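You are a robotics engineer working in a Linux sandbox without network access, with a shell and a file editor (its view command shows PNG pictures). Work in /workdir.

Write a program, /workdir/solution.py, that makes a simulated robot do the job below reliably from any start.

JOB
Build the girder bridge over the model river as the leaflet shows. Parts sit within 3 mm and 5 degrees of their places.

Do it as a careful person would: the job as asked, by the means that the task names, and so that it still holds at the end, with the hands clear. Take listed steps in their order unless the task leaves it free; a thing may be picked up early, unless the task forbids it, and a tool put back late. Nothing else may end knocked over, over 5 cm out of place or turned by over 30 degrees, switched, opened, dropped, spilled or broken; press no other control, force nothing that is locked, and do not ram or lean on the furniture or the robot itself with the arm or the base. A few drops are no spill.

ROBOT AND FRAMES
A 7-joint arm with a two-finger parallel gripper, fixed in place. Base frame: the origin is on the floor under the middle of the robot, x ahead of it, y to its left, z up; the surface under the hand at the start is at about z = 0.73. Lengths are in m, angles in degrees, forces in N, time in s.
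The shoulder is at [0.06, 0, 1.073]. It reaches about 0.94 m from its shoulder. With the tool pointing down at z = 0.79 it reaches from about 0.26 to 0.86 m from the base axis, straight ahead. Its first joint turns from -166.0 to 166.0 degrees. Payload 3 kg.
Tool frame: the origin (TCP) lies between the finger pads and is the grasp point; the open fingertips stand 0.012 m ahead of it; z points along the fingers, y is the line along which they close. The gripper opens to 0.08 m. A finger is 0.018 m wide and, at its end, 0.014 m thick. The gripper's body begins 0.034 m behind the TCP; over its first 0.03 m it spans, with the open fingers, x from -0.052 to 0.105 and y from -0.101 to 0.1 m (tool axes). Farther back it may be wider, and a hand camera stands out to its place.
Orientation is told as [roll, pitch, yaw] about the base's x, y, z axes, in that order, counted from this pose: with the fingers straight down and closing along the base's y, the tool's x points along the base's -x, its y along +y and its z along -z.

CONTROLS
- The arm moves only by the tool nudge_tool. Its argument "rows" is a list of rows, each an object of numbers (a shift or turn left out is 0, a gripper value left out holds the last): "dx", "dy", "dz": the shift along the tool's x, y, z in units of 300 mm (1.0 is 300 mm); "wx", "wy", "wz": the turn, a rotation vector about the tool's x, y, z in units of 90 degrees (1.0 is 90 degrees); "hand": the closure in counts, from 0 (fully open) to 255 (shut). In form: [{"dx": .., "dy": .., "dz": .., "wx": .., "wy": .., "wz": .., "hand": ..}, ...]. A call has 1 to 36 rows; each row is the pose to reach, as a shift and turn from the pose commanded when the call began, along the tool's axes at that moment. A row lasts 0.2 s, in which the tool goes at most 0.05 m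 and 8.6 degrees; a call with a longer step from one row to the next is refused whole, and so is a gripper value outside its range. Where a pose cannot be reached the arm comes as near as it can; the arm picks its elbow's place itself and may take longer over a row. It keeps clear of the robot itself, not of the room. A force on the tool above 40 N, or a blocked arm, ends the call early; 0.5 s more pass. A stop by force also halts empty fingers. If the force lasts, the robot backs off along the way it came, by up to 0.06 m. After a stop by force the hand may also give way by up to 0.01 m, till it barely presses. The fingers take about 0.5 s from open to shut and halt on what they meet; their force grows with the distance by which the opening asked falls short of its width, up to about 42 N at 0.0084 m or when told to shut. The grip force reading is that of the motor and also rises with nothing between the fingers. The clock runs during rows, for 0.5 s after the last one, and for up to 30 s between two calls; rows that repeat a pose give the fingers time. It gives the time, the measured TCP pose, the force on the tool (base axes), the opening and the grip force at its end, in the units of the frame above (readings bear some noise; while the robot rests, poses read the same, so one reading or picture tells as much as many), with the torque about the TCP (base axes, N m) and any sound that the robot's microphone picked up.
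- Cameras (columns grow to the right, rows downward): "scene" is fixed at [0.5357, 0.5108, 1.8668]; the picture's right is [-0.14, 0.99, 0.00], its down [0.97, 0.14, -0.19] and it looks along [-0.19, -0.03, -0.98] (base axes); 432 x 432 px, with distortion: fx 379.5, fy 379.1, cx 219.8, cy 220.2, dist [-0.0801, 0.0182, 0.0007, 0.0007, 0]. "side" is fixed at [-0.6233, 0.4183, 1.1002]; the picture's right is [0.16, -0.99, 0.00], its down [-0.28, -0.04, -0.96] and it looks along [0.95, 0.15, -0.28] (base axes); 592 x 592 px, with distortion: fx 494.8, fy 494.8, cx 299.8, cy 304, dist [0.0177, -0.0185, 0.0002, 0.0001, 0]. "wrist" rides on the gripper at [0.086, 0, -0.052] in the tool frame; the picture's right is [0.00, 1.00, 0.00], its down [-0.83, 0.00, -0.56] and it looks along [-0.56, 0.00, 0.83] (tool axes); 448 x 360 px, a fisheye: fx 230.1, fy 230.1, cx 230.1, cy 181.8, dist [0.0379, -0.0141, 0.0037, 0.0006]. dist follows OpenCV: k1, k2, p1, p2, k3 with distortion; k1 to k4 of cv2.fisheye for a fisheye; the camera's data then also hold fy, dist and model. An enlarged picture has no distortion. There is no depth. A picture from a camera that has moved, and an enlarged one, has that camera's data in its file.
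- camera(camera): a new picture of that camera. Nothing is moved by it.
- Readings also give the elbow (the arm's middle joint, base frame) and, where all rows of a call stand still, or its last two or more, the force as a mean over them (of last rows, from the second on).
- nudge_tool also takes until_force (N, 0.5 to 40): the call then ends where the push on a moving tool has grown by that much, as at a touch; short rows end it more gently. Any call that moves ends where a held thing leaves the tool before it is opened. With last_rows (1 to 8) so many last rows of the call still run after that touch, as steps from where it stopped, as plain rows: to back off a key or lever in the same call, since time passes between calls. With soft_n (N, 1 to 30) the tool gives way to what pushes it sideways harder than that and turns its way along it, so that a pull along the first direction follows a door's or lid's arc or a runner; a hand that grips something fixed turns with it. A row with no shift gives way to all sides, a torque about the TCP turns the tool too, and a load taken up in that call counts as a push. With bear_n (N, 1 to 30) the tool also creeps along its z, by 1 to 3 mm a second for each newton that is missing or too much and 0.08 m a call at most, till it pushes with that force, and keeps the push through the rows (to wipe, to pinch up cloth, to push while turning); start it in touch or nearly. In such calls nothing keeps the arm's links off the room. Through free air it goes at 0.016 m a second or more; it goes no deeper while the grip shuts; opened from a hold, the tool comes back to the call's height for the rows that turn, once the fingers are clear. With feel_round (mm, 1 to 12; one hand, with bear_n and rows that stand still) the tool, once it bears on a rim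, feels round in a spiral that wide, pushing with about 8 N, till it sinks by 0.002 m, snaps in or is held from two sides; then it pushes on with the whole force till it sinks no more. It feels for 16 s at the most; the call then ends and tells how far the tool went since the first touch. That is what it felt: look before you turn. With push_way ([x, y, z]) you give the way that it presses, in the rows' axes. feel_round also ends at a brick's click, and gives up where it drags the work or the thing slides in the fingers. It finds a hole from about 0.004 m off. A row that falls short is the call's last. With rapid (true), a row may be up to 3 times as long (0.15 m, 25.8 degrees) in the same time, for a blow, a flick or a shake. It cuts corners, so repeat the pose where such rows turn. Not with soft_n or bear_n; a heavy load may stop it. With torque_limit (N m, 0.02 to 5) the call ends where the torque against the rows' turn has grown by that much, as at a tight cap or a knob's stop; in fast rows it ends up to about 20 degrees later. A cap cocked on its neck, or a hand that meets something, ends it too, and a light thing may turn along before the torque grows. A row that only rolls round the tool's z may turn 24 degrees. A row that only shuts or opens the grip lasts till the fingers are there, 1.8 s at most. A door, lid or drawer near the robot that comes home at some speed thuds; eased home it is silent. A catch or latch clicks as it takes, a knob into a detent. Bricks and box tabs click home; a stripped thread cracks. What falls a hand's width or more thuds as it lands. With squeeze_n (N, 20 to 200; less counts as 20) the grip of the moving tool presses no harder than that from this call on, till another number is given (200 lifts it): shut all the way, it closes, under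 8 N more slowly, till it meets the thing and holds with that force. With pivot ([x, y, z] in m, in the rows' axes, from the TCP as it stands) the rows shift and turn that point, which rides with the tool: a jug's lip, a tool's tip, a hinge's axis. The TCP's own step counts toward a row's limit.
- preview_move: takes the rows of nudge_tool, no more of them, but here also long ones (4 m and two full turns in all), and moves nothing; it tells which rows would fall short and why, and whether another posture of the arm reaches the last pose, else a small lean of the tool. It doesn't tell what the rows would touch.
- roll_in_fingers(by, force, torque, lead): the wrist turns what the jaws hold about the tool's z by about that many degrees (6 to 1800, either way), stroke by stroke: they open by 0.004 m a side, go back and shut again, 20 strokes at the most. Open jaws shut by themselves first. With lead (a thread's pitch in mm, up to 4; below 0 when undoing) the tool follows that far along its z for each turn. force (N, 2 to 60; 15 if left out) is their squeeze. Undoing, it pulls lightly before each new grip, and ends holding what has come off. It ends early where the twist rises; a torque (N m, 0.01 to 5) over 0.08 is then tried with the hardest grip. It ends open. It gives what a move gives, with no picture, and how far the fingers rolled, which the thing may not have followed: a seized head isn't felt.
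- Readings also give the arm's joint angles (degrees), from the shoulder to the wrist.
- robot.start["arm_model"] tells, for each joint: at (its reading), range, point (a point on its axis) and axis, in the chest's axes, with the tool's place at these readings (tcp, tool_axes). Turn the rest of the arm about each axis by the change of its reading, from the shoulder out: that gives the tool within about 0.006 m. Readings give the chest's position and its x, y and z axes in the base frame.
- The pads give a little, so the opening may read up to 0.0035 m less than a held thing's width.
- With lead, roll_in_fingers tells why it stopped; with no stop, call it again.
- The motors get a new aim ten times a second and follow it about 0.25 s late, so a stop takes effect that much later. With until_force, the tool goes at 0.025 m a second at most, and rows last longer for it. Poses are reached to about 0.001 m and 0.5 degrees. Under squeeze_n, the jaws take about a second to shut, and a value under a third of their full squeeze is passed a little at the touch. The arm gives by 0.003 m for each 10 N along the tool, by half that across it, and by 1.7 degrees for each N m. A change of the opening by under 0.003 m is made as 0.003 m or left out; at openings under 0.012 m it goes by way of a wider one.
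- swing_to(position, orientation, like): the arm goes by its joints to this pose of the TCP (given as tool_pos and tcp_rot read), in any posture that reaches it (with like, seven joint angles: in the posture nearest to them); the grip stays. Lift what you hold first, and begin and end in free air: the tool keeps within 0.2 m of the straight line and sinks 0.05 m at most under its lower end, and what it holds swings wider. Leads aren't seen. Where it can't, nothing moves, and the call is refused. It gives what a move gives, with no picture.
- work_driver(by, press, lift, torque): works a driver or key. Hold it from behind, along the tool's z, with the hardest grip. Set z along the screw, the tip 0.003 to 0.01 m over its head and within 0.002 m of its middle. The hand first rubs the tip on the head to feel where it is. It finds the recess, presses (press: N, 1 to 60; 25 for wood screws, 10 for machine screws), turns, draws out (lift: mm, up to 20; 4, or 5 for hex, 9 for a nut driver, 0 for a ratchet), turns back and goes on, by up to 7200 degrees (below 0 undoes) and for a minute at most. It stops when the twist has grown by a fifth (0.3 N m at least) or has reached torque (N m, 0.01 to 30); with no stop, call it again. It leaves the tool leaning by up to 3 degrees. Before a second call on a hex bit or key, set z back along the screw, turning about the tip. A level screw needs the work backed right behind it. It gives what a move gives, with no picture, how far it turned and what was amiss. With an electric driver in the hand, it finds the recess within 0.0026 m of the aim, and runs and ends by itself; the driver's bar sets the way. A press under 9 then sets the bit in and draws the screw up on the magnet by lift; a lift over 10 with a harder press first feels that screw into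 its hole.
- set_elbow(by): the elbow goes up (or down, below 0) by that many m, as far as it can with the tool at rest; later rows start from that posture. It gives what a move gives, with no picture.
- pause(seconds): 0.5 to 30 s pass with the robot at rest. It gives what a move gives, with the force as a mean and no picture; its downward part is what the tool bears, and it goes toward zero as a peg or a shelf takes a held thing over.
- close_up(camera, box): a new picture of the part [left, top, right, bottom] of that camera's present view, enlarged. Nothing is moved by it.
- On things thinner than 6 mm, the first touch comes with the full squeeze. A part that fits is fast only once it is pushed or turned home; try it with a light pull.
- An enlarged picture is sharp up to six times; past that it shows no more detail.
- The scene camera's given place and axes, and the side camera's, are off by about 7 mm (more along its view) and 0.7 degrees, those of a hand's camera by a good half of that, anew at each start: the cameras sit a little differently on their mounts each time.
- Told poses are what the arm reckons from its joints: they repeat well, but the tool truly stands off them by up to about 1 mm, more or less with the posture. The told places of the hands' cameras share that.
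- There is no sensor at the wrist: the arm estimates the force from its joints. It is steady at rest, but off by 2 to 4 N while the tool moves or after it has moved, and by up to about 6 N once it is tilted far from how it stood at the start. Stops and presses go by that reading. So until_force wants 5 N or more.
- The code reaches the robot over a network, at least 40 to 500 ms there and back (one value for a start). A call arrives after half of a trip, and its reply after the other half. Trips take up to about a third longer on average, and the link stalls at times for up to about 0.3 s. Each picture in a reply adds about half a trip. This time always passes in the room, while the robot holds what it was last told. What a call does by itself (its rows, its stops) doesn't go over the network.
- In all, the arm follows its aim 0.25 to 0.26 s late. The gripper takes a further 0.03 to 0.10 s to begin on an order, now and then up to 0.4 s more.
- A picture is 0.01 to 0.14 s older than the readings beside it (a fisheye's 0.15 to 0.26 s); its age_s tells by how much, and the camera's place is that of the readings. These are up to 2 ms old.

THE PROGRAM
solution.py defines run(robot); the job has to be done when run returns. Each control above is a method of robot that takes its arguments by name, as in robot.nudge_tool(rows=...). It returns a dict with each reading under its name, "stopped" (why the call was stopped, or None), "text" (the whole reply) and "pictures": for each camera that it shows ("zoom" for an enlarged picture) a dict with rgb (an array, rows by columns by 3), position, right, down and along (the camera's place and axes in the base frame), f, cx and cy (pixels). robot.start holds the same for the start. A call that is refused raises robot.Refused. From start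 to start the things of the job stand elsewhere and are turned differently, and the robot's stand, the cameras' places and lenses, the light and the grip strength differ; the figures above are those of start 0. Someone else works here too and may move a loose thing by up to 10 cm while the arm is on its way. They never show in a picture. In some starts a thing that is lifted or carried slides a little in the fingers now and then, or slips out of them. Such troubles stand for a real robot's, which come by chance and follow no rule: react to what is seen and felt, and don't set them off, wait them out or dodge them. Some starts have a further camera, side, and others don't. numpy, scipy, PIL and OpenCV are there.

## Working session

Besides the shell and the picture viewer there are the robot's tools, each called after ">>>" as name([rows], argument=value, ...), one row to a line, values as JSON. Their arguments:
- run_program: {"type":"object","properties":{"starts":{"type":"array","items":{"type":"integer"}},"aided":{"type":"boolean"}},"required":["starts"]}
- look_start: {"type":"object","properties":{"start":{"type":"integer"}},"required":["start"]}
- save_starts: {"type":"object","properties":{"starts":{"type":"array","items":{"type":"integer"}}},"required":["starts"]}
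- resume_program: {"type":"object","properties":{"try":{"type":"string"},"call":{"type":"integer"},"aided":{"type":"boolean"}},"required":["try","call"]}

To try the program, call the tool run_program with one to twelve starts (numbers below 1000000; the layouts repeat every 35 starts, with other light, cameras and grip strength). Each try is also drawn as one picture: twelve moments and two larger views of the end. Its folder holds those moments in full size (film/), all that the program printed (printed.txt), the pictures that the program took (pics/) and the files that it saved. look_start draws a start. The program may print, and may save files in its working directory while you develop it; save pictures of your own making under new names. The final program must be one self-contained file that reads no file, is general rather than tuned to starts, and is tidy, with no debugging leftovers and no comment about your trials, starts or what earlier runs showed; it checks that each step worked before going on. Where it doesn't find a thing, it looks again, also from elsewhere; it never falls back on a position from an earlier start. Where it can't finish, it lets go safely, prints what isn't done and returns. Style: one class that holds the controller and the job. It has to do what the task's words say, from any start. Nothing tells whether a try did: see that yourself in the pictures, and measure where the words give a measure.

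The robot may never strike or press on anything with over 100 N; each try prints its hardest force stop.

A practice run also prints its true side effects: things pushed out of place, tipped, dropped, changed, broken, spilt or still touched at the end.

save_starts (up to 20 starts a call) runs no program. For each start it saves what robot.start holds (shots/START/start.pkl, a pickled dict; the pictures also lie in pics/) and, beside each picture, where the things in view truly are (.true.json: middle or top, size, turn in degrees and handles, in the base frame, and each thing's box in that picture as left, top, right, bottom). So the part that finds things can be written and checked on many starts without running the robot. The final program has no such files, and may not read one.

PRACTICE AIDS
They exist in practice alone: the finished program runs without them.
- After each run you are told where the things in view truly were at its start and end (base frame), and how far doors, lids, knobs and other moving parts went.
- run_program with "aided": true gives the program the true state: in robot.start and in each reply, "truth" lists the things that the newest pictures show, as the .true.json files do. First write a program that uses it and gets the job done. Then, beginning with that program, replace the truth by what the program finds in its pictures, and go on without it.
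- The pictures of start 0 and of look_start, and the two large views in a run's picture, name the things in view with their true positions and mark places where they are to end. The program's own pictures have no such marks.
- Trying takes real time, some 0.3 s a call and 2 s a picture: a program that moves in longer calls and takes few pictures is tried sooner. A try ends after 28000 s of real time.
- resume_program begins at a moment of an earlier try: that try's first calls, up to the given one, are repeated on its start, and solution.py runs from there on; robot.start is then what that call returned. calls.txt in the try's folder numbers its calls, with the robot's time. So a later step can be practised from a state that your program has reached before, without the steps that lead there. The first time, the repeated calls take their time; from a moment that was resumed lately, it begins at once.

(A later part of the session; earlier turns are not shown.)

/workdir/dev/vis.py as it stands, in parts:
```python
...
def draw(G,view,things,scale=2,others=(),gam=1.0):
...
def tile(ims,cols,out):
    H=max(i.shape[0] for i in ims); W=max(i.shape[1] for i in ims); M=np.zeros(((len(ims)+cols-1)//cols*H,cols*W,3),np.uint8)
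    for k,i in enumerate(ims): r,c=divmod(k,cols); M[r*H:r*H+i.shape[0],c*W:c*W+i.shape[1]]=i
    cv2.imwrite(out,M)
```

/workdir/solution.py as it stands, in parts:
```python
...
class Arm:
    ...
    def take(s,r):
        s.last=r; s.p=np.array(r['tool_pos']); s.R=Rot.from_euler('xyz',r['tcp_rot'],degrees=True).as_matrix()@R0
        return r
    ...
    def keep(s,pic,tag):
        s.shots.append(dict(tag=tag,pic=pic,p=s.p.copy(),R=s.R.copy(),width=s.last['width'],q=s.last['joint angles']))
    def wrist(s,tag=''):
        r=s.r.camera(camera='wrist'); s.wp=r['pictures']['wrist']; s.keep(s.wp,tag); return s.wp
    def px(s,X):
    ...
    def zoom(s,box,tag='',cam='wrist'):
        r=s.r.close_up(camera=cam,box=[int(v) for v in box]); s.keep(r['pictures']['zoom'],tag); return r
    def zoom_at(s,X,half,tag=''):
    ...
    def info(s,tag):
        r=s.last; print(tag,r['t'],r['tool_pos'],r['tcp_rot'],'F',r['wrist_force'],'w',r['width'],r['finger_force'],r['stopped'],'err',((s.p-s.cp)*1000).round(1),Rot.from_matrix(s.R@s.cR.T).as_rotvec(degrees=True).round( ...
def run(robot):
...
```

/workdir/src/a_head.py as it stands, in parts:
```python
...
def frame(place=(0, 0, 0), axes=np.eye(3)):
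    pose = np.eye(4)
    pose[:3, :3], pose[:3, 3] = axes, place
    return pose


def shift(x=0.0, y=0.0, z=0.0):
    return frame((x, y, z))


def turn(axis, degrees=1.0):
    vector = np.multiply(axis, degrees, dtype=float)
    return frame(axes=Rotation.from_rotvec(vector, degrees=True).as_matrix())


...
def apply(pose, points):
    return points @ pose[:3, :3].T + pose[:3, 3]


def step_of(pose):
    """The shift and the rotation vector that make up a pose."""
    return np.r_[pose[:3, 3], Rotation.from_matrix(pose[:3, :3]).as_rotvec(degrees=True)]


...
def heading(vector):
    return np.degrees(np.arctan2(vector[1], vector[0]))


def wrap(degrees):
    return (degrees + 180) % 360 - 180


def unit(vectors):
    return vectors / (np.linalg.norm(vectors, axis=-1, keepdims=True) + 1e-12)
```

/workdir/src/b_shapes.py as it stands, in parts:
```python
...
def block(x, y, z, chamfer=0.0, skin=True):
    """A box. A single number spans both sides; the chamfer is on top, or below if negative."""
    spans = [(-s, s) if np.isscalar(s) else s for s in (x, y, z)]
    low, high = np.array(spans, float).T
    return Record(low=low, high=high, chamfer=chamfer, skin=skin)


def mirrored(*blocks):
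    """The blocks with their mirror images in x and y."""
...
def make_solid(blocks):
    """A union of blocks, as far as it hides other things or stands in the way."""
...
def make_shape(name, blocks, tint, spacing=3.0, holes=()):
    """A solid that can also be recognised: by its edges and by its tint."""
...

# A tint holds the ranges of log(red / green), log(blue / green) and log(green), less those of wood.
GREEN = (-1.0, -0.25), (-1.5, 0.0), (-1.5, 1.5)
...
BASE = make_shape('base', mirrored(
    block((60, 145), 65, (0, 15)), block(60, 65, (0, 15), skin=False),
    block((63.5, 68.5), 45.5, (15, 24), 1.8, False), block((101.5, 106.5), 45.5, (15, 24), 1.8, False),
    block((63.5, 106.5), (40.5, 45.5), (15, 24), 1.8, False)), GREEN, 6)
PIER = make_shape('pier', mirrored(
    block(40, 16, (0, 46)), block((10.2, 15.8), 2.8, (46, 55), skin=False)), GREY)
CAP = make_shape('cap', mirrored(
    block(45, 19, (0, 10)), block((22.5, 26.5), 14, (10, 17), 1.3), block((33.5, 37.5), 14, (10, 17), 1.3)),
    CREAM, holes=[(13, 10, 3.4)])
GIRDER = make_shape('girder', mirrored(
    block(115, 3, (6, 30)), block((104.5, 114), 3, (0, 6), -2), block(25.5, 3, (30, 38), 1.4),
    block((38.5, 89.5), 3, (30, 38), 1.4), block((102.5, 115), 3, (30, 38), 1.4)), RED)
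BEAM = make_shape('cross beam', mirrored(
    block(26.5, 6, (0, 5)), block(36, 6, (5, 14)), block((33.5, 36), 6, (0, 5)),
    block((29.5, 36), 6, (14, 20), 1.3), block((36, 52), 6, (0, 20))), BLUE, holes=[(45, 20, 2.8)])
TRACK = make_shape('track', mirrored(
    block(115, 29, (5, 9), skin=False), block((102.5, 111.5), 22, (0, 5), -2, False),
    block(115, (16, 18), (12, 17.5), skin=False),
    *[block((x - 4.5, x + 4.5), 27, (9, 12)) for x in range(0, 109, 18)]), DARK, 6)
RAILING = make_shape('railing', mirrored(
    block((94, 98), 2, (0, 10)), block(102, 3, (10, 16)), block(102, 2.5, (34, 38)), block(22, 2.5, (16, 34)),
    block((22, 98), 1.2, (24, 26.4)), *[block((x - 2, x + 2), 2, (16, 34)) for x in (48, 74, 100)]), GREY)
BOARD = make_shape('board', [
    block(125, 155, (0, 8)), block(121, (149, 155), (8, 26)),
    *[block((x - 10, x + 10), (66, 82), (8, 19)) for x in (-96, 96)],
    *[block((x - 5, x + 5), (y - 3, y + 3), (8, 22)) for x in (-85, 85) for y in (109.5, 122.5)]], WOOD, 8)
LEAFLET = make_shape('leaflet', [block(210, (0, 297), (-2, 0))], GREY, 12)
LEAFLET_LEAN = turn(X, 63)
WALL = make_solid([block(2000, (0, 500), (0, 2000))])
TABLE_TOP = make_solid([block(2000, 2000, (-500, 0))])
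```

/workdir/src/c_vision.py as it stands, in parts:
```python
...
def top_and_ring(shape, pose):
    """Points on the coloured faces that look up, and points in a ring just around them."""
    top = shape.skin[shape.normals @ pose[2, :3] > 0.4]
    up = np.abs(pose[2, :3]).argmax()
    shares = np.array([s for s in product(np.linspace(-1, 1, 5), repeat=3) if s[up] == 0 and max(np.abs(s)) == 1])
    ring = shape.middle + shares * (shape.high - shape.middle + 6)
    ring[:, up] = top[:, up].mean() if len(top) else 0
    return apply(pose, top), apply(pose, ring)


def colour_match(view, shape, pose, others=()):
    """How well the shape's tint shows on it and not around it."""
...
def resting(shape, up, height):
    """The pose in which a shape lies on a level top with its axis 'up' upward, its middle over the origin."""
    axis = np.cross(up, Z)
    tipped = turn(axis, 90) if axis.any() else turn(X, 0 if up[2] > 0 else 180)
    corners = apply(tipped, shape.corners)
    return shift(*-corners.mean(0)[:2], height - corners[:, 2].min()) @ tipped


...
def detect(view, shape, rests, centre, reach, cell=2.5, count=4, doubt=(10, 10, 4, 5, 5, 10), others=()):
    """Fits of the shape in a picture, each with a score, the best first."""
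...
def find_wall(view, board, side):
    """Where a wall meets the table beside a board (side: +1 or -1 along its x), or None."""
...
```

```bash
cd /workdir; cat > src/d_plan.py <<'E'
# ---------------------------------------------------------------- the hand and its room

TOOL_DOWN = np.diag([-1.0, 1.0, -1.0])
CAMERA = np.array([86.0, 0.0, -52.0])
FINGERTIP, PAD_HALF = 12.0, 9.0


def make_hand(opening, with_camera=True):
    """The hand in the tool's frame, with the clearance that each of its blocks should keep."""
    inner = opening / 2
    fingers = mirrored(block(PAD_HALF, (inner, inner + 14), (-6.5, FINGERTIP)),
                       block(10.5, (inner + 1, inner + 20), (-15, -6.5)),
                       block(10.5, (inner + 3, inner + 27), (-34, -15)))
    body = [block(21, 101, (-100, -34)), block((-54, -21), 30, (-86, -48))]
    if with_camera:
        body += [block((76, 113), 13, (-88, -52)), block((21, 80), 13, (-105, -70)),
                 block(50, 100, (-150, -100)), block(62, 62, (-270, -150))]
    hand = make_solid(fingers + body)
    hand.margins = np.array([0.7] * 2 + [2.0] * 4 + [7.0] * len(body))
    return hand


def boxes_of(things):
    """Centres, axes and half sizes of the blocks of (solid, pose) pairs."""
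    return (np.vstack([apply(pose, (solid.lows + solid.highs) / 2) for solid, pose in things]),
            np.array([pose[:3, :3] for solid, pose in things for _ in solid.lows]),
            np.vstack([(solid.highs - solid.lows) / 2 for solid, _ in things]))


def clearance(boxes, obstacles, enough=40.0):
    """For each box, its distance from the nearest obstacle (at least); negative where they overlap."""
    offsets = np.einsum('bki,abk->abi', obstacles[1], boxes[0][:, None] - obstacles[0])
    rough = np.linalg.norm(np.maximum(abs(offsets) - obstacles[2], 0), axis=2)
    a, b = np.nonzero(rough - np.linalg.norm(boxes[2], axis=1)[:, None] < enough)
    axes = np.einsum('nki,nkj->nij', obstacles[1][b], boxes[1][a])
    own = np.broadcast_to(np.eye(3), axes.shape)
    other = axes.transpose(0, 2, 1)
    crossed = np.cross(own[:, :, None], other[:, None]).reshape(-1, 9, 3)
    ways = np.concatenate([own, other, unit(crossed + 1e-6)], axis=1)
    apart = (abs(ways @ offsets[a, b, :, None]) - abs(ways) @ obstacles[2][b, :, None]
             - abs(ways @ axes) @ boxes[2][a, :, None]).max((1, 2), initial=-np.inf)
    nearest = np.full(len(boxes[0]), enough)
    np.minimum.at(nearest, a, apart)
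    return nearest


def room(hand, tools, obstacles):
    """How much more than its margins the hand keeps from the obstacles at these poses."""
    spare = clearance(boxes_of([(hand, tool) for tool in tools]), obstacles)
    return (spare.reshape(len(tools), -1) - hand.margins).min()


def overlap(first, second):
    return -clearance(boxes_of([first]), boxes_of([second])).min()


def posture(tool):
    """Splits a tool pose into its place, the wrist's twist against the arm, and the tool's lean."""
    rotation = Rotation.from_matrix(tool[:3, :3] @ TOOL_DOWN)
    yaw = 2 * heading(rotation.as_quat()[[3, 2]])
    lean = (Rotation.from_euler('z', -yaw, degrees=True) * rotation).as_rotvec(degrees=True)
    twist = wrap(heading(tool[:3, 3] - SHOULDER) - yaw + 45) - 45
    return np.r_[tool[:3, 3], twist, lean]


def tool_at(values):
    """The inverse of posture()."""
    yaw = heading(values[:3] - SHOULDER) - values[3]
    return frame(values[:3]) @ turn(Z, yaw) @ turn(values[4:]) @ frame(axes=TOOL_DOWN)


def strain(tool):
    """A cost for nearing the limits of the arm; infinite beyond them."""
    flange = tool[:3, 3] - 210 * tool[:3, 2] - SHOULDER
    stretch = np.linalg.norm(flange - 88 * unit(np.cross(tool[:3, 2], np.cross(Z, flange))))
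    radius = np.linalg.norm(flange[:2])
    twist = abs(posture(tool)[3] + 45)
    if stretch > 710 or radius < 170 or twist > 150 or tool[2, 2] > -0.45:
        return np.inf
    return max(stretch - 685, 0) / 12 + max(280 - radius, 0) / 40 + max(twist - 110, 0) / 25


def blend(start, end, least=1, most_shift=45.0, most_turn=8.0):
    """Poses from one tool pose to another, the wrist turning the way its joint allows."""
    first, last = posture(start), posture(end)
    count = least
    while True:
        poses = [tool_at(first + (last - first) * k / count) for k in range(count + 1)]
        excess = np.max([np.divide(gap(a, b), (most_shift, most_turn)) for a, b in zip(poses, poses[1:])])
        if excess <= 1:
            return poses[1:]
        count = max(count + 1, int(count * excess))


def rows_of(start, poses):
    steps = [step_of(inv(start) @ pose) / ((300,) * 3 + (90,) * 3) for pose in poses]
    return [dict(zip(('dx', 'dy', 'dz', 'wx', 'wy', 'wz'), step.tolist())) for step in steps]


def raised(tool, height):
    """The tool pose that much higher, with the pads staying in their planes."""
    way = Z - tool[2, 1] * tool[:3, 1]
    return frame(way * height / way[2]) @ tool


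def up_axis(pose):
    """The axis of a thing, with its sign, that points most nearly up."""
    k = abs(pose[2, :3]).argmax()
    return np.eye(3)[k] * np.sign(pose[2, k])


def grasps(shape, up):
    """Ways to grip a part that lies with 'up' upward, as tool poses in its frame, the best first."""
    closing = Y if up[2] else Z
    favourite = 14 if shape is RAILING else 0
    options = []
    for way, offset in product((1, -1), range(-98, 99, 14)):
        along = np.cross(way * closing, -up)
        near = (shape.lows[:, 0] < offset * along[0] + PAD_HALF) & (shape.highs[:, 0] > offset * along[0] - PAD_HALF)
        if abs(offset) > shape.high[0] - PAD_HALF:
            continue
        lows, highs = shape.lows[near], shape.highs[near]
        low, high = (lows @ closing).min(), (highs @ closing).max()
        touched = (lows @ closing < low + 0.6) | (highs @ closing > high - 0.6)
        heights = np.r_[lows[touched] @ up, highs[touched] @ up]
        depth = 4.8 if shape is TRACK and up[2] else min(np.ptp(heights) - 1.5, 20)
        for pitch, short, roll in product((0, 10, 20, 30, 35, 40, 45, 50, 55, 60), (0, 2.5, 5, 7.5), (0, 5, -5, 10, -10)):
            for sign in (1, -1)[:1 + (pitch > 0)]:
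                if depth - short < 2.9:
                    continue
                drop = FINGERTIP * np.cos(np.radians(pitch)) + PAD_HALF * np.sin(np.radians(pitch))
                place = offset * along + closing * (low + high) / 2 + up * (heights.max() - depth + short + drop)
                cost = (abs(offset - favourite) / 35 + pitch / (2 * min(depth, 15)) * (1 if sign > 0 else 1.4)
                        + 6 * short / depth + abs(roll) / 4)
                options.append((cost, high - low, place, np.array([along, way * closing, -up]).T, sign * pitch, roll))
    for cost, width, place, axes, pitch, roll in sorted(options, key=lambda option: option[0]):
        yield Record(cost=cost, width=width, pose=frame(place, axes) @ turn(Y, pitch) @ turn(X, roll))


E
cat > src/e_main.py <<'E'
# ---------------------------------------------------------------- the job

def across(x, z):
    return shift(x, 0, z) @ turn(Z, 90)


# The leaflet's steps: each part with its place on the base and the depth to which it engages.
STEPS = [Record(shape=shape, place=place, depth=depth) for shape, places, depth in (
    (PIER, [across(x, 15) for x in (-85, 85)], 9),
    (CAP, [across(x, 61) for x in (-85, 85)], 9),
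    (GIRDER, [shift(0, y, 65) for y in (-30, 30)], 13),
    (BEAM, [across(x, 90) for x in (-96, 96, -32, 32)], 13),
    (TRACK, [shift(0, 0, 99)], 11),
    (RAILING, [shift(0, y, 100) for y in (-45, 45)], 10)) for place in places]
KINDS = (TRACK, GIRDER, BEAM, CAP, RAILING, PIER)
HALF_TURNS = (np.eye(4), turn(Z, 180))

# Parts of the wrist camera's view.
WIDE, MIDDLE, NEAR = [30, 10, 430, 300], [110, 10, 350, 250], [70, 10, 390, 290]
# Doubts: shifts along and turns about three axes.
ON_TABLE = (20, 20, 0.5, 0.1, 0.1, 10)
LYING = (10, 10, 3, 4, 4, 10)
IN_FINGERS = (4, 0.5, 2, 0.4, 3, 0.4)

SAFE_LEVEL = TABLE + 75
TOUCH = 7.0


class BridgeBuilder:
    """Moves the arm, keeps track of where everything is, and builds the bridge."""

    def __init__(self, robot):
        self.robot = robot
        self.note(robot.start)
        self.mount = np.eye(4)
        self.base = None
        self.boards, self.room_things = [], [(TABLE_TOP, shift(z=TABLE))]
        self.loose, self.built = [], []
        self.held = None

    # ------------------------------------------------------------ what is known

    def note(self, reply):
        axes = Rotation.from_euler('xyz', reply['tcp_rot'], degrees=True).as_matrix() @ TOOL_DOWN
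        self.tool = frame(np.multiply(reply['tool_pos'], 1000), axes)
        self.opening = reply['width'] * 1000
        return reply

    def bridge(self):
        if self.base is None:
            return []
        return [(BASE, self.base)] + [(step.shape, self.base @ step.place) for step in self.built]

    def things(self, without=None):
        """Everything on the table, as (shape, pose) pairs."""
        return (self.bridge() + [(BOARD, pose) for pose in self.boards]
                + [(part.shape, part.pose) for part in self.loose if part is not without])

    def obstacles(self, without=None):
        return boxes_of(self.things(without) + self.room_things)

    def missing(self, shape):
        """How many parts of a kind are neither built in, held nor found."""
        known = self.built + self.loose + [self.held] * (self.held is not None)
        return sum(step.shape is shape for step in STEPS) - sum(thing.shape is shape for thing in known)

    # ------------------------------------------------------------ moving

    def follow(self, poses, opening=None, **options):
        """Moves the tool through the poses; gives the reason if it was stopped."""
        for first in range(0, len(poses), 20):
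            rows = rows_of(self.tool, poses[first:first + 20])
            if opening is not None:
                rows[0]['hand'] = float(np.clip(255 * (1 - opening / 80), 0, 255))
            stopped = self.note(self.robot.nudge_tool(rows=rows, **options))['stopped']
            if stopped:
                return stopped
        return None

    def go(self, poses, opening=None):
        """A move through free air, which has to arrive."""
        stopped = self.follow(poses + poses[-1:], opening)
        distance, angle = gap(self.tool, poses[-1])
        if stopped or distance > 5 or angle > 3:
            raise RuntimeError(stopped or 'the arm fell short of its aim')

    def feel_to(self, tool):
        """A slow move that ends at a touch; gives the height that was left to go."""
        self.follow(blend(self.tool, tool, most_shift=10, most_turn=2), until_force=TOUCH)
        return self.tool[2, 3] - tool[2, 3]

    def lowest(self, tool):
        """The height of the lowest point of the hand and of what it holds."""
        centres, axes, halves = boxes_of([(make_hand(self.opening), tool)] + self.load(tool))
        return (centres[:, 2] - (abs(axes[:, 2]) * halves).sum(1)).min()

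    def load(self, tool):
        return [(self.held.shape, tool @ self.held.pose)] if self.held else []

    def above(self, tool, level=SAFE_LEVEL):
        """The tool pose raised until nothing of the hand or its load is below the level."""
        return raised(tool, max(level - self.lowest(tool), 0))

    def travel(self, goal, opening=None):
        """Goes to a pose above the things, on the lowest way that clears them."""
        obstacles, hand = self.obstacles(), make_hand(max(self.opening, opening or 0))
        routes = []
        for level in np.arange(SAFE_LEVEL, TABLE + 330, 20):
            ends = self.above(self.tool, level), self.above(goal, level)
            crossing = blend(*ends)
            spare = room(hand, crossing, obstacles) + 7
            if self.held:
                spare = min(spare, clearance(boxes_of([t for tool in crossing for t in self.load(tool)]), obstacles).min())
            routes.append((min(spare, 14) - level / 100, ends, crossing))
            if spare >= 14:
                break
        _, ends, crossing = max(routes, key=lambda route: route[0])
        self.go(blend(self.tool, ends[0]) + crossing + blend(ends[1], goal), opening)

    def reachable(self, tools):
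        """Asks the arm whether it could pass through these poses in turn."""
        poses = [p for a, b in zip([self.tool] + tools, tools) for p in blend(a, b, most_shift=400, most_turn=60)]
        return not self.robot.preview_move(rows=rows_of(self.tool, poses))['would fall short']

    # ------------------------------------------------------------ looking

    def photograph(self, box):
        reply = self.note(self.robot.close_up(camera='wrist', box=box))
        view = make_view(reply['pictures']['zoom'], self.mount)
        view.hand = [(make_hand(self.opening, with_camera=False), self.tool)]
        return view

    def look(self, target, distance, twist=None, lean=0):
        """Aims the wrist camera at a point from above, by choice with this twist and from this lean."""
        twist = posture(self.tool)[3] if twist is None else twist
        obstacles, options = self.obstacles(), []
        for turned, leaned in product((0, 30, -30, 60, -60, 100, -100, 140, -140, 180), (0, 12, -12, 24, 36)):
            axes = tool_at(np.r_[target, twist + turned, 0, 21 - lean - leaned, 0])[:3, :3]
            tool = frame(target - axes @ (CAMERA + distance * unit(np.array([-0.385, 0, 1]))), axes)
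            cramped = max(15 - room(make_hand(80), [tool], obstacles), 0) + max(SAFE_LEVEL - self.lowest(tool), 0)
            options.append((strain(tool) + cramped + abs(turned) / 100 + abs(leaned) / 12, tool))
        self.travel(min(options, key=lambda option: option[0])[1], None if self.held else 80)

    def find_base(self):
        """Finds the base with the scene camera or, failing that, from the hand in several directions."""
        size = len(self.robot.start['pictures']['scene']['rgb'])
        view = make_view(self.robot.close_up(camera='scene', box=[0, 0, size, size])['pictures']['zoom'])
        start = self.tool[:3, 3] - SHOULDER
        for angle in (0, 30, -30, 60, -60, None):
            found = detect(view, BASE, [shift(z=TABLE)], self.tool[:3, 3], 700, 5, doubt=(20, 20, 8, 1, 1, 10))
            if found and found[0].score > 0.2:
                return shift(*found[0].pose[:2, 3], TABLE) @ turn(Z, heading(found[0].pose[:, 0]))
            if angle is not None:
                spot = SHOULDER + 350 * turn(Z, heading(start) + angle)[:3, 0]
                self.travel(tool_at(np.r_[spot, 0, 0, 10, 0]))
                view = self.photograph(WIDE)
        raise RuntimeError('the base is nowhere to be seen')

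    def survey(self):
        """Finds the base, the leaflet, the boards, the wall and the parts."""
        rough = self.find_base()
        self.base = rough
        toward = (rough[:3, 3] - SHOULDER) * (1, 1, 0)
        spot = SHOULDER + unit(toward) * np.clip(np.linalg.norm(toward) - 20, 400, 600)
        self.travel(self.above(tool_at(np.r_[spot, 0, 0, 8, 0]), TABLE + 330), 80)
        overview = self.photograph(WIDE)
        self.base = fit(BASE, rough, [overview], (20, 20, 4, 1, 1, 10), 15).pose
        self.find_leaflet(overview)
        self.calibrate(overview)
        girders = detect(overview, GIRDER, [shift(z=TABLE + 8)], self.base[:3, 3], 600, 4, count=6)
        for girder in girders:
            if girder.score > 0.15 and all(gap(girder.pose, pose)[0] > 250 for pose in self.boards):
                self.boards.append(self.board_under(girder.pose))
        for index in np.argsort([-heading(pose[:3, 3] - SHOULDER) for pose in self.boards]):
            self.survey_board(index)

    def find_leaflet(self, view):
        found = detect(view, LEAFLET, [shift(z=TABLE) @ LEAFLET_LEAN], self.base[:3, 3], 600, 8,
                       doubt=(30, 30, 2, 0.5, 0.5, 10))
        if found and found[0].score > 0.1:
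            self.room_things.append((LEAFLET, found[0].pose))

    def calibrate(self, overview):
        """Learns how the camera truly sits on the hand, from views of the base with the wrist turned."""
        views = [overview]
        for twist, lean in ((50, 15), (-45, -10), (-135, 20)):
            self.look(apply(self.base, BASE.middle), 250, twist, lean)
            views.append(self.photograph(MIDDLE))
            for view in views:
                view.camera = view.told @ self.mount
            level = shift(*self.base[:2, 3], TABLE) @ turn(Z, heading(self.base[:, 0]))
            result = fit(BASE, level, views, ON_TABLE, 8, mount_doubt=(4, 4, 6, 0.5, 0.5, 0.5))
            self.base, self.mount = result.pose, result.mount
        if result.match < 0.3:
            raise RuntimeError('the base looks different from view to view')

    def board_under(self, girder):
        """The board that holds a girder along its far side."""
        options = [shift(*girder[:2, 3], TABLE) @ turn(Z, heading(girder[:, 0])) @ half @ shift(y=-116)
                   for half in HALF_TURNS]
        return min(options, key=lambda pose: np.linalg.norm(pose[:3, 3] - SHOULDER))

    def survey_board(self, index):
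        board = self.boards[index]
        centre = apply(board, np.array([0, -20, 0]))
        self.look(centre, 400, 0)
        wide = self.photograph(WIDE)
        view = self.photograph(MIDDLE)
        self.add_parts(view, centre, 300, KINDS[:4])
        for part in self.loose:
            if part.shape is GIRDER and gap(self.board_under(part.pose), board)[0] < 30:
                board = self.board_under(part.pose)
        parts = [(part.shape, part.pose) for part in self.loose]
        board = self.boards[index] = fit(BOARD, board, [view], (2, 2, 0.3, 0.1, 0.1, 0.5), 2, others=parts).pose
        wall = find_wall(wide, board, np.sign(board[:3, 0] @ (board[:3, 3] - self.base[:3, 3])))
        if wall is not None:
            self.room_things.append((WALL, wall))
        railing = fit(RAILING, board @ shift(0, 74, 9), [view], (1, 1, 0.5, 1, 0.2, 0.3), 1.5, others=parts)
        if colour_match(view, RAILING, railing.pose) > 0.25:
            self.loose.append(railing)
        self.add_parts(view, centre, 300, KINDS[4:])

    def add_parts(self, view, centre, reach, kinds, ups=(Z, Y), height=TABLE + 6):
        """Adds the parts of these kinds that show in a picture and are not yet known."""
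        for shape in kinds:
            if self.missing(shape) <= 0:
                continue
            for found in detect(view, shape, [resting(shape, up, height) for up in ups], centre, reach):
                solid = [(part.shape, part.pose) for part in self.loose] + self.bridge()[1:] + self.room_things[1:]
                if found.score > 0.3 and all(overlap((shape, found.pose), thing) < 2.5 for thing in solid):
                    self.loose.append(found)

    def search(self, shape, near):
        """Looks for a part that isn't where it was thought to be: near a point first, then everywhere."""
        spots = [near[:3, 3]] + [pose[:3, 3] for pose in [self.base] + self.boards]
        for spot, (twist, lean) in product(spots, ((None, 0), (-90, 15))):
            centre = np.r_[spot[:2], TABLE]
            self.look(centre, 380, twist, lean)
            self.add_parts(self.photograph(MIDDLE), centre, 300, [shape], (Z, Y, -Z, X))
            if any(part.shape is shape for part in self.loose):
                return
        raise RuntimeError(f'no {shape.name} is to be seen')

    # ------------------------------------------------------------ planning

    def plan(self, part, goals, up, limit=12.0, ask=True):
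        """The best grasp that takes a part from where it lies to one of the goal poses, or None."""
        around, elsewhere = self.obstacles(), self.obstacles(part)
        itself = boxes_of([(part.shape, np.eye(4))])
        plans, now = [], posture(self.tool)[3]
        for grasp in grasps(part.shape, up):
            if grasp.cost > min([limit] + [plan.cost + 0.7 for plan in plans]):
                break
            pick = part.pose @ grasp.pose
            if strain(pick) > limit or room(make_hand(grasp.width + 6), [grasp.pose], itself) < -4:
                continue
            gaps = [(min(room(make_hand(grasp.width + 2 * g), [pick, raised(pick, 40)], around), 0) - loss, g)
                    for g, loss in ((7, 0), (3.5, 0.3))]
            spare, side = max(gaps)
            if spare < -3:
                continue
            for goal in goals:
                drop = goal @ grasp.pose
                cost = grasp.cost + strain(pick) + strain(drop) - spare
                if cost < limit:
                    tight = min(room(make_hand(grasp.width + 6), [drop, raised(drop, 40)], elsewhere), 0)
                    twists = now, posture(pick)[3], posture(drop)[3]
                    if tight > -3:
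                        plans.append(Record(cost=cost - tight + abs(np.diff(twists)).sum() / 600, part=part, goal=goal,
                                            grasp=grasp.pose, width=grasp.width, opening=grasp.width + 2 * side))
        for plan in sorted(plans, key=lambda plan: plan.cost)[:8]:
            pick, drop = part.pose @ plan.grasp, plan.goal @ plan.grasp
            if not ask or self.reachable([raised(pick, 80), pick, raised(pick, 120), raised(drop, 50), drop]):
                return plan
        return None

    def plan_standing(self, part, goals):
        """A transfer that stands a fallen part on its end, from where it can be turned upright."""
        obstacles = self.obstacles(part)
        spots = [apply(board, np.array([x, y, 8])) for board in self.boards for x in (-70, 0, 70) for y in (-110, -50, 10)]
        post = make_solid([block(25, 25, (3, 100))])
        spots.sort(key=lambda spot: np.linalg.norm(spot - part.pose[:3, 3]) / 20
                   - clearance(boxes_of([(post, frame(spot))]), obstacles, 80).min())
        options = []
        for spot, end, angle in product(spots[:2], (X, -X), range(0, 360, 45)):
            standing = shift(*spot[:2]) @ turn(Z, angle) @ resting(part.shape, end, spot[2])
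            first = self.plan(part, [standing], up_axis(part.pose), ask=False)
            if first:
                lying, part.pose = part.pose, standing
                second = self.plan(part, goals, Z, ask=False)
                part.pose = lying
                if second:
                    options.append((first.cost + second.cost, standing))
        for _, standing in sorted(options, key=lambda option: option[0])[:6]:
            plan = self.plan(part, [standing], up_axis(part.pose))
            if plan:
                return plan
        return None

    def plan_for(self, part, step):
        """The next transfer of a part on its way into the bridge."""
        goals = [self.base @ step.place @ half for half in HALF_TURNS]
        up = up_axis(part.pose)
        direct = up[2] > 0 or up[0] != 0
        plan = self.plan(part, goals, Z) if direct else self.plan_standing(part, goals)
        if plan is None:
            raise RuntimeError(f'there is no way to grip the {part.shape.name}')
        plan.step = step if direct else None
        return plan

    # ------------------------------------------------------------ handling

    def locate(self, part, view):
        """Corrects a loose part's pose from a close picture; tells whether it is still there."""
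        others = self.things(part)
        starts = [part.pose @ shift(x, y) for x, y in ((0, 0), (4, 0), (-4, 0), (0, 3), (0, -3))]
        best = max((fit(part.shape, part.pose, [view], LYING, 2, others=others, start=start) for start in starts),
                   key=lambda result: result.match)
        if best.match < 0.35 or best.count < 30 or colour_match(view, part.shape, best.pose, others) < 0.1:
            return False
        part.pose = best.pose
        return True

    def pick(self, part, step):
        """Takes a part up on its way to its place in a step; gives the plan."""
        for _ in range(4):
            plan, expected = self.plan_for(part, step), part.pose
            self.travel(self.above(expected @ plan.grasp), plan.opening)
            if not self.locate(part, self.photograph(NEAR)):
                self.loose = [other for other in self.loose if other is not part]
                raise RuntimeError(f'the {part.shape.name} is not where it was')
            distance, angle = gap(expected, part.pose)
            if distance < 4 and angle < 4:
                break
        tool = part.pose @ plan.grasp
        self.go(blend(self.tool, self.above(tool)))
        if self.feel_to(tool) > 2.5:
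            raise RuntimeError(f'the fingers met something beside the {part.shape.name}')
        self.follow([self.tool] * 2, 0, squeeze_n=40)
        if not plan.width - 4 < self.opening < plan.width + 2:
            raise RuntimeError(f'the fingers did not close on the {part.shape.name}')
        self.loose = [other for other in self.loose if other is not part]
        self.held = Record(shape=part.shape, pose=self.squared(inv(self.tool) @ part.pose, plan), width=plan.width)
        self.go(blend(self.tool, raised(self.tool, 20), most_shift=7) + [raised(self.tool, 50)])
        return plan

    @staticmethod
    def squared(pose, plan):
        """A part's pose in the tool's frame once the jaws have squared and centred it."""
        closing = np.round(plan.grasp[:3, 1])
        pose = turn(np.degrees(np.cross(pose[:3, :3] @ closing, Y))) @ pose
        return shift(y=-apply(pose, plan.grasp[:3, 3])[1]) @ pose

    def check_hold(self, view):
        """Measures how the held part sits in the fingers, where it may have slid."""
        held = self.held
        if self.opening < held.width - 4:
            raise RuntimeError(f'the {held.shape.name} has left the fingers')
        expected = self.tool @ held.pose
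        starts = [self.tool @ shift(x, 0, z) @ turn(Y, pitch) @ held.pose
                  for x, z, pitch in product((0, 4, -4), (0, 3), (0, 4, -4))]
        best = max((fit(held.shape, expected, [view], IN_FINGERS, 1.5, self.tool, start=start) for start in starts),
                   key=lambda result: result.match - 0.005 * result.strain)
        if best.match < 0.3:
            raise RuntimeError(f'the {held.shape.name} cannot be made out in the fingers')
        held.pose = inv(self.tool) @ best.pose

    def check_base(self, view):
        """Measures where the base stands, by all that is built on it."""
        whole = assembly([(BASE, np.eye(4))] + [(step.shape, step.place) for step in self.built])
        level = shift(*self.base[:2, 3], TABLE) @ turn(Z, heading(self.base[:, 0]))
        result = fit(whole, level, [view], ON_TABLE, 1.5, others=self.load(self.tool))
        if result.match < 0.3:
            raise RuntimeError('the base is not where it was')
        self.base = result.pose

    def let_go(self):
        self.follow([self.tool] * 2, self.held.width + 6)
        self.held = None
        self.go(blend(self.tool, raised(self.tool, 25), most_shift=12) + [raised(self.tool, 50)])

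    def build_in(self, step, goal):
        """Lowers the held part into its place and lets go."""
        place = inv(self.base) @ goal

        def aim(height):
            return shift(z=height) @ self.base @ place @ inv(self.held.pose)

        def measure():
            view = self.photograph(NEAR)
            self.check_hold(view)
            self.check_base(view)

        top = max(apply(pose, shape.corners)[:, 2].max() for shape, pose in self.bridge())
        self.travel(self.above(aim(step.depth + 5), top + 15))
        measure()
        for _ in range(4):
            for _ in range(3):
                self.feel_to(aim(step.depth + 4))
                measure()
                distance, angle = gap(self.tool, aim(step.depth + 4))
                if distance < 1.5 and angle < 0.7:
                    break
            self.follow([aim(step.depth + 2)] * 2)
            if self.feel_to(aim(0.6)) < 2:
                return self.let_go()
            self.go(blend(self.tool, aim(step.depth + 4), most_shift=8))
        raise RuntimeError(f'the {step.shape.name} does not go home')

    def set_down(self, goal):
        """Puts the held part down on a level top."""
        shape = self.held.shape
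        self.travel(self.above(goal @ inv(self.held.pose)))
        self.check_hold(self.photograph(NEAR))
        self.go(blend(self.tool, self.above(goal @ inv(self.held.pose))))
        self.feel_to(shift(z=-2) @ goal @ inv(self.held.pose))
        self.loose.append(Record(shape=shape, pose=self.tool @ self.held.pose))
        self.let_go()

    def confirm(self, step):
        """Looks at a part that was just built in, and counts it as built if it sits right."""
        others, expected = self.bridge(), self.base @ step.place
        self.travel(self.above(self.tool @ shift(y=40), self.lowest(self.tool) + 20))
        view = self.photograph(NEAR)
        result = fit(step.shape, expected, [view], (3, 3, 3, 3, 3, 3), 2, others=others)
        distance, angle = gap(result.pose, expected)
        if result.match > 0.3 and distance < 2.5 and angle < 2.5:
            self.built.append(step)
        elif result.match > 0.3:
            self.loose.append(result)

    def recover(self):
        """Gets the hand free after a step has gone wrong."""
        if self.held and self.opening < self.held.width - 4:
            self.held = None
        if self.held:
            self.let_go()
        else:
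            self.follow([self.tool] * 2, min(self.opening + 10, 80))
            self.follow(blend(self.tool, self.above(self.tool), most_shift=15))

    def complete(self, step):
        for _ in range(8):
            try:
                if not any(part.shape is step.shape for part in self.loose):
                    self.search(step.shape, self.tool)
                part = max((part for part in self.loose if part.shape is step.shape),
                           key=lambda part: part.pose[2, 2] - gap(part.pose, self.base @ step.place)[0] / 2000)
                plan = self.pick(part, step)
                if plan.step is None:
                    self.set_down(plan.goal)
                    continue
                self.build_in(step, plan.goal)
                self.confirm(step)
                if self.built and self.built[-1] is step:
                    return
            except RuntimeError as trouble:
                print(f'Trying again: {trouble}.')
                self.recover()
        raise RuntimeError(f'the {step.shape.name} could not be built in')

    def run(self):
        try:
            self.survey()
            for step in STEPS:
                self.complete(step)
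            print('The bridge is built.')
        except (RuntimeError, self.robot.Refused) as trouble:
            print(f'Stopped: {trouble}. Not built in:', ', '.join(step.shape.name for step in STEPS[len(self.built):]))
        self.follow(blend(self.tool, self.above(self.tool, TABLE + 220)))


def run(robot):
    BridgeBuilder(robot).run()
E
python - <<'E'
s=open('/workdir/src/b_shapes.py').read()
s=s.replace("# A tint holds",'''def assembly(things):
    """One shape for the edges of several (shape, pose) pairs that stand square to each other."""
    whole = Record(name='bridge', middle=np.zeros(3), low=np.full(3, -200), high=np.full(3, 200))
    whole.points = np.vstack([apply(pose, shape.points) for shape, pose in things])
    whole.ways = np.vstack([shape.ways @ pose[:3, :3].T for shape, pose in things])
    whole.planes = np.vstack([shape.planes * (1, 1, 1, -1) @ inv(pose) * (1, 1, 1, -1) for shape, pose in things])
    return whole


# A tint holds''')
open('/workdir/src/b_shapes.py','w').write(s)
E
cat > dev/footer.py <<'E'


# ======== development logging ========
import pickle as _pk, time as _tm, sys as _sys, traceback as _tb
np.set_printoptions(suppress=True, linewidth=200, precision=2)
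_LOG = open('log.txt', 'w', buffering=1); _PICS = []; _FITS = []; _T0 = _tm.time()
def _say(*a): print(f'[{_tm.time()-_T0:5.0f}]', *a, file=_LOG)
_mv = make_view
def make_view(picture, *a):
    v = _mv(picture, *a); v.id = len(_PICS) - 1; return v
def _ps(p):
    e = Rotation.from_matrix(p[:3, :3]).as_euler('xyz', degrees=True); return f'{p[:3,3].round(1)}{e.round(1)}'
class _Proxy:
    def __init__(s, r): s._r = r; s.start = r.start; s.Refused = r.Refused; s.n = 0; s.b = None
    def __getattr__(s, name):
        f = getattr(s._r, name)
        def call(**kw):
            r = f(**kw); s.n += 1
            if name == 'close_up':
                b = s.b
                _PICS.append(dict(pic=r['pictures']['zoom'], call=s.n, truth=r.get('truth'), tool=(r['tool_pos'], r['tcp_rot']), width=r['width'], mount=b.mount.copy(), where=_sys._getframe(2).f_code.co_name))
                _say(f'  #{s.n} pic {len(_PICS)-1} tool', r['tool_pos'], r['tcp_rot'])
            elif name == 'preview_move':
                if r['would fall short']: _say(f'  #{s.n} preview', r['text'][:300].replace('\n', ' '))
            else:
                _say(f"  #{s.n} {name} {len(kw.get('rows', []))} { {k: v for k, v in kw.items() if k != 'rows'} } t={r['t']}", r['tool_pos'], r['tcp_rot'], 'F', r['wrist_force'], 'w', r['width'], 'q', [round(v) for v in r['joint angles']], r['stopped'] or '')
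            return r
        return call
def _state(b):
    return dict(base=None if b.base is None else b.base.copy(), boards=[p.copy() for p in b.boards], loose=[(p.shape.name, p.pose.copy()) for p in b.loose], built=[(s.shape.name, s.place) for s in b.built],
                held=b.held and (b.held.shape.name, b.held.pose.copy()), tool=b.tool.copy(), mount=b.mount.copy(), room=[(getattr(s, 'name', 'wall'), p) for s, p in b.room_things[1:]])
_fit = fit
def fit(shape, pose, views, *a, **k):
    r = _fit(shape, pose, views, *a, **k)
    _FITS.append((views[-1].id, shape.name, r.pose, r.match, r.count, r.strain, pose)); return r
def _wrap(name):
    f = getattr(BridgeBuilder, name)
    def g(b, *a, **k):
        n = len(_FITS); held = b.held and b.held.pose.copy(); base = None if b.base is None else b.base.copy()
        if name in ('complete', 'search', 'set_down', 'recover'): _say('==', name, getattr(getattr(a[0], 'shape', a[0]), 'name', '') if a else '', len(b.built))
        try:
            r = f(b, *a, **k)
        except RuntimeError as e:
            if not getattr(e, 'seen', 0): e.seen = 1; _say('!!', name, e, [round(x[3], 2) for x in _FITS[n:]][:8])
            raise
        finally:
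            if _PICS and name in ('locate', 'check_base', 'check_hold', 'confirm', 'survey_board', 'calibrate', 'add_parts'): _PICS[-1]['state'] = _state(b)
        F = _FITS[n:]; best = max(F, key=lambda x: x[3]) if F else None
        if name == 'check_hold': _say('  hold', step_of(b.held.pose @ inv(held)), f'm={best[3]:.2f} n={best[4]}')
        if name == 'check_base': _say('  base', step_of(inv(base) @ b.base), f'z={b.base[2,3]:.1f} m={best[3]:.2f} n={best[4]}')
        if name in ('locate', 'confirm') and best: _say(' ', name, best[1], r, step_of(inv(best[6]) @ best[2]), _ps(best[2]), f'm={best[3]:.2f} n={best[4]}')
        if name == 'plan_for': _say('  plan', f'{r.cost:.2f}', 'grasp', _ps(r.grasp), 'open', r.opening, 'direct' if r.step else 'stand')
        if name == 'calibrate': _say('  mount', step_of(b.mount), _ps(b.base), f'm={F[-1][3]:.2f}')
        if name == 'survey':
            for p in b.loose: _say('  loose', p.shape.name, _ps(p.pose), round(getattr(p, 'score', 0), 2))
            for s, p in b.room_things[1:] + [(BOARD, p) for p in b.boards]: _say('  fixed', getattr(s, 'name', 'wall'), _ps(p))
        return r
    setattr(BridgeBuilder, name, g)
for _n in ('complete', 'search', 'set_down', 'recover', 'check_hold', 'check_base', 'locate', 'confirm', 'plan_for', 'calibrate', 'survey', 'survey_board', 'add_parts', 'pick', 'build_in', 'go'): _wrap(_n)
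def run(robot):
    p = _Proxy(robot); b = p.b = BridgeBuilder(p)
    try:
        _DEV(b) if '_DEV' in globals() else b.run()
    except Exception:
        _say(_tb.format_exc()); print(_tb.format_exc()[-600:])
    finally:
        _pk.dump((_PICS, _FITS), open('log.pkl', 'wb')); _say('end')
E
cat > dev/mk.sh <<'E'
#!/bin/bash
# mk.sh [final|extra-file]
cd /workdir
if [ "$1" = final ]; then cat src/*.py > solution.py; else cat src/*.py dev/footer.py $1 > solution.py; fi
python -m py_compile solution.py && wc -l solution.py
E
chmod +x dev/mk.sh; dev/mk.sh
cat > tmp/v8.py <<'E'
import sys; sys.path.insert(0,'dev')
from vis import *; from truth import truth
G=load(); globals().update({k:v for k,v in G.items() if not k.startswith('__')})
for st in (35,37,38,43,47,48,49,51,56,57,61,66):
    S=pickle.load(open(f'runs/008_start{st}/shots.pkl','rb')); tr=[t for s in S for t in s['truth']]; t0=time.time()
    g=lambda n:[t for t in tr if n in t['name']]
    b=np.array(g('river base')[0]['centre'])*1000
    v=make_view(S[0]['pic']); F=detect(v,BASE,[shift(z=TABLE)],b+[150,-100,0],700,5,doubt=(20,20,8,1,1,10))
    s=f"{st} base {[round(f.score,2) for f in F]} err {np.linalg.norm(F[0].pose[:2,3]-b[:2]):.0f}"
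    v=make_view(S[2]['pic']); v.hand=[(make_hand(80,False),frame(S[2]['p']*1000,S[2]['R']))]
    F=detect(v,LEAFLET,[shift(z=TABLE)@LEAFLET_LEAN],b,600,8,doubt=(30,30,2,.5,.5,10))
    if F and g('leaflet'):
        l=g('leaflet')[0]; T=shift(*np.array(l['centre'])*1000)@turn(Z,l['yaw'])@shift(0,-96.5,-133)@LEAFLET_LEAN
        s+=f" leaf {[round(f.score,2) for f in F]} {step_of(inv(T)@F[0].pose).round()}"
    F=detect(v,GIRDER,[shift(z=TABLE+8)],b,600,4,count=6); s+=' gir '+' '.join(f"{f.score:.2f}({min(np.linalg.norm(f.pose[:2,3]-np.array(t['centre'][:2])*1000) for t in g('girder')):.0f})" for f in F)
    for i in (4,6):
        v=make_view(S[i]['pic']); v.hand=[(make_hand(80,False),frame(S[i]['p']*1000,S[i]['R']))]
        t=min(g('girder'),key=lambda t:np.linalg.norm(np.array(t['centre'])*1000-v.camera[:3,3])); B=BridgeBuilder.board_under(None,shift(*np.array(t['centre'])*1000)@turn(Z,t['yaw']))
        w=find_wall(v,B,np.sign(B[:3,0]@(B[:3,3]-b))); s+=f" wall {None if w is None else (step_of(inv(B)@w)[[0,5]].round(),)}"
    print(s,f'{time.time()-t0:.1f}s',flush=True)
E
python tmp/v8.py
```

```text
1159 solution.py
35 base [np.float64(0.69), np.float64(0.32), np.float64(0.27), np.float64(0.24)] err 4 leaf [np.float64(0.14), np.float64(0.11), np.float64(0.08), np.float64(-0.02)] [-297.    6.   -9.    0.  158.   82.] gir 0.30(27) 0.29(20) 0.18(2) 0.18(43) 0.13(4) 0.09(26) wall None wall (array([301., -91.]),) 2.4s
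37 base [np.float64(0.53), np.float64(0.25), np.float64(0.22), np.float64(0.18)] err 18 leaf [np.float64(0.31), np.float64(0.16), np.float64(-0.16), np.float64(-0.18)] [-171.   23.  -46.   -0.  148.   74.] gir 0.61(5) 0.46(5) 0.42(12) 0.41(13) 0.37(41) 0.31(34) wall None wall (array([334., -95.]),) 2.3s
38 base [np.float64(0.6), np.float64(0.21), np.float64(0.2), np.float64(0.17)] err 15 leaf [np.float64(0.08), np.float64(0.01), np.float64(-0.03), np.float64(-0.09)] [-130.    8.  -16.    0. -141.  -71.] gir 0.51(5) 0.47(9) 0.41(37) 0.37(6) 0.18(15) 0.17(27) wall None wall (array([287., -89.]),) 2.3s
43 base [np.float64(0.71), np.float64(0.36), np.float64(0.33), np.float64(0.22)] err 3 leaf [np.float64(0.36), np.float64(0.29), np.float64(0.1), np.float64(0.07)] [-224.  -23.   48.   -0. -138.  -71.] gir 0.63(13) 0.56(5) 0.46(38) 0.44(33) 0.42(15) 0.36(55) wall None wall (array([ 316., -102.]),) 2.4s
47 base [np.float64(0.16), np.float64(0.16), np.float64(0.15), np.float64(0.08)] err 35 leaf [np.float64(0.29), np.float64(0.25), np.float64(0.24), np.float64(0.15)] [ -77.   34.  -64.   -0. -158.  -82.] gir 0.57(1) 0.47(18) 0.41(7) 0.39(44) 0.25(30) 0.19(11) wall None wall (array([308., -98.]),) 2.2s
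48 base [np.float64(0.15), np.float64(0.09), np.float64(0.07), np.float64(0.06)] err 2 leaf [np.float64(0.35), np.float64(0.06), np.float64(0.03), np.float64(-0.06)] [ -11.   16.  -33.    1. -148.  -75.] gir 0.48(5) 0.40(9) 0.36(11) 0.30(41) 0.28(17) 0.26(25) wall None wall (array([255., -83.]),) 2.2s
49 base [np.float64(0.53), np.float64(0.25), np.float64(0.24), np.float64(0.2)] err 10 leaf [np.float64(0.35), np.float64(0.32), np.float64(0.19), np.float64(0.11)] [  39.   33.  -62.    0. -140.  -70.] gir 0.59(8) 0.54(6) 0.49(13) 0.45(19) 0.31(51) 0.21(33) wall None wall (array([272., -82.]),) 2.3s
51 base [np.float64(0.29), np.float64(0.19), np.float64(0.17), np.float64(0.16)] err 24 leaf [np.float64(0.19), np.float64(0.14), np.float64(0.04), np.float64(-0.12)] [ -95.   31.  -62.    1. -155.  -77.] gir 0.61(3) 0.54(13) 0.48(10) 0.48(26) 0.45(55) 0.41(28) wall None wall (array([253., -90.]),) 2.4s
56 base [np.float64(0.64), np.float64(0.34), np.float64(0.32), np.float64(0.21)] err 12 leaf [np.float64(0.22), np.float64(0.2), np.float64(0.11), np.float64(-0.02)] [ -33.   52. -101.    0.  153.   77.] gir 0.58(2) 0.57(6) 0.50(20) 0.43(26) 0.41(19) 0.37(37) wall None wall (array([293., -93.]),) 2.3s
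57 base [np.float64(0.6), np.float64(0.27), np.float64(0.27), np.float64(0.2)] err 19 leaf [np.float64(0.43), np.float64(0.22), np.float64(0.16), np.float64(0.1)] [-199.  -16.   34.    0. -138.  -70.] gir 0.59(2) 0.45(24) 0.38(13) 0.38(21) 0.25(46) 0.18(5) wall None wall (array([281., -87.]),) 2.3s
61 base [np.float64(0.64), np.float64(0.32), np.float64(0.29), np.float64(0.18)] err 19 leaf [np.float64(0.31), np.float64(0.28), np.float64(0.22), np.float64(0.18)] [-183.   -2.    2.   -0.  160.   78.] gir 0.59(11) 0.37(16) 0.35(41) 0.33(19) 0.32(43) 0.32(24) wall None wall (array([278., -79.]),) 2.4s
66 base [np.float64(0.65), np.float64(0.34), np.float64(0.32), np.float64(0.19)] err 1 leaf [np.float64(0.3), np.float64(0.28), np.float64(0.16), np.float64(0.06)] [ -8.  44. -85.   0. 159.  81.] gir 0.46(17) 0.42(20) 0.41(17) 0.36(36) 0.27(37) 0.24(9) wall None wall (array([277., -88.]),) 2.4s
```

```bash
cd /workdir; sed -i 's/up = np.abs(pose\[2, :3\]).argmax()/up = (abs(pose[2, :3]) \/ (shape.high - shape.low)).argmax()/' src/c_vision.py
cat > tmp/v9.py <<'E'
import sys; sys.path.insert(0,'dev')
from vis import *; from truth import truth
G=load(); globals().update({k:v for k,v in G.items() if not k.startswith('__')})
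ims=[]; WL=make_shape('w',[block(500,(0,10),(0,300))],GREY,10)
for st in (37,43,48,56):
    S=pickle.load(open(f'runs/008_start{st}/shots.pkl','rb')); tr=[t for s in S for t in s['truth']]; t0=time.time()
    g=lambda n:[t for t in tr if n in t['name']]
    b=np.array(g('river base')[0]['centre'])*1000
    l=g('leaflet')[0]; B=shift(*np.array(l['centre'])*1000)@turn(Z,l['yaw'])@shift(0,-96.5,-133); T=B@LEAFLET_LEAN
    v0=make_view(S[0]['pic']); f=fit(LEAFLET,T,[v0],(30,30,30,10,10,10),20); print(step_of(inv(B)@f.pose),f.match,colour_match(v0,LEAFLET,f.pose)); ims.append(draw(G,v0,[(LEAFLET,f.pose)],1))
    v=make_view(S[2]['pic']); v.hand=[(make_hand(80,False),frame(S[2]['p']*1000,S[2]['R']))]
    f=fit(LEAFLET,T,[v],(30,30,3,10,10,10),20); print('   ',step_of(inv(B)@f.pose),f.match,colour_match(v,LEAFLET,f.pose))
    F=detect(v,LEAFLET,[shift(z=TABLE)@LEAFLET_LEAN],b,600,8,doubt=(30,30,2,.5,.5,10))
    ims.append(draw(G,v,[(LEAFLET,f.pose),(LEAFLET,F[0].pose,'',(0,0,255))],1))
    i=6;v=make_view(S[i]['pic']); v.hand=[(make_hand(80,False),frame(S[i]['p']*1000,S[i]['R']))]
    t=min(g('girder'),key=lambda t:np.linalg.norm(np.array(t['centre'])*1000-v.camera[:3,3])); B=BridgeBuilder.board_under(None,shift(*np.array(t['centre'])*1000)@turn(Z,t['yaw']))
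    w=find_wall(v,B,np.sign(B[:3,0]@(B[:3,3]-b))); ims.append(draw(G,v,[(WL,w),(BOARD,B)],1))
tile(ims,4,'tmp/a.png')
E
python tmp/v9.py
```

```text
[13.67 -0.34 16.75 58.86 -0.38 -0.16] 0.9409680829594242 0.94504535
    [ 6.73  8.92 -5.   67.78 -6.03 -0.26] 0.8200901566219833 -0.109722935
[ 0.96 -7.3  12.78 58.41  0.13 -0.2 ] 0.932079653179936 0.7387023
    [ 2.07  0.75  0.52 58.49  2.45  0.65] 0.8592113917819276 0.83323646
[-4.42 -8.98  9.69 59.1   0.96 -0.18] 0.8531042208769976 0.69152147
    [-4.   -7.46  3.62 59.13  0.06  0.03] 0.8757838345268018 0.84833044
[ 5.61  3.48 19.71 58.94 -0.44 -0.77] 0.9368296144918263 0.88667715
    [ 3.15 -3.19 10.73 59.95 -0.55 -0.16] 0.9382285110359722 0.8445311
```

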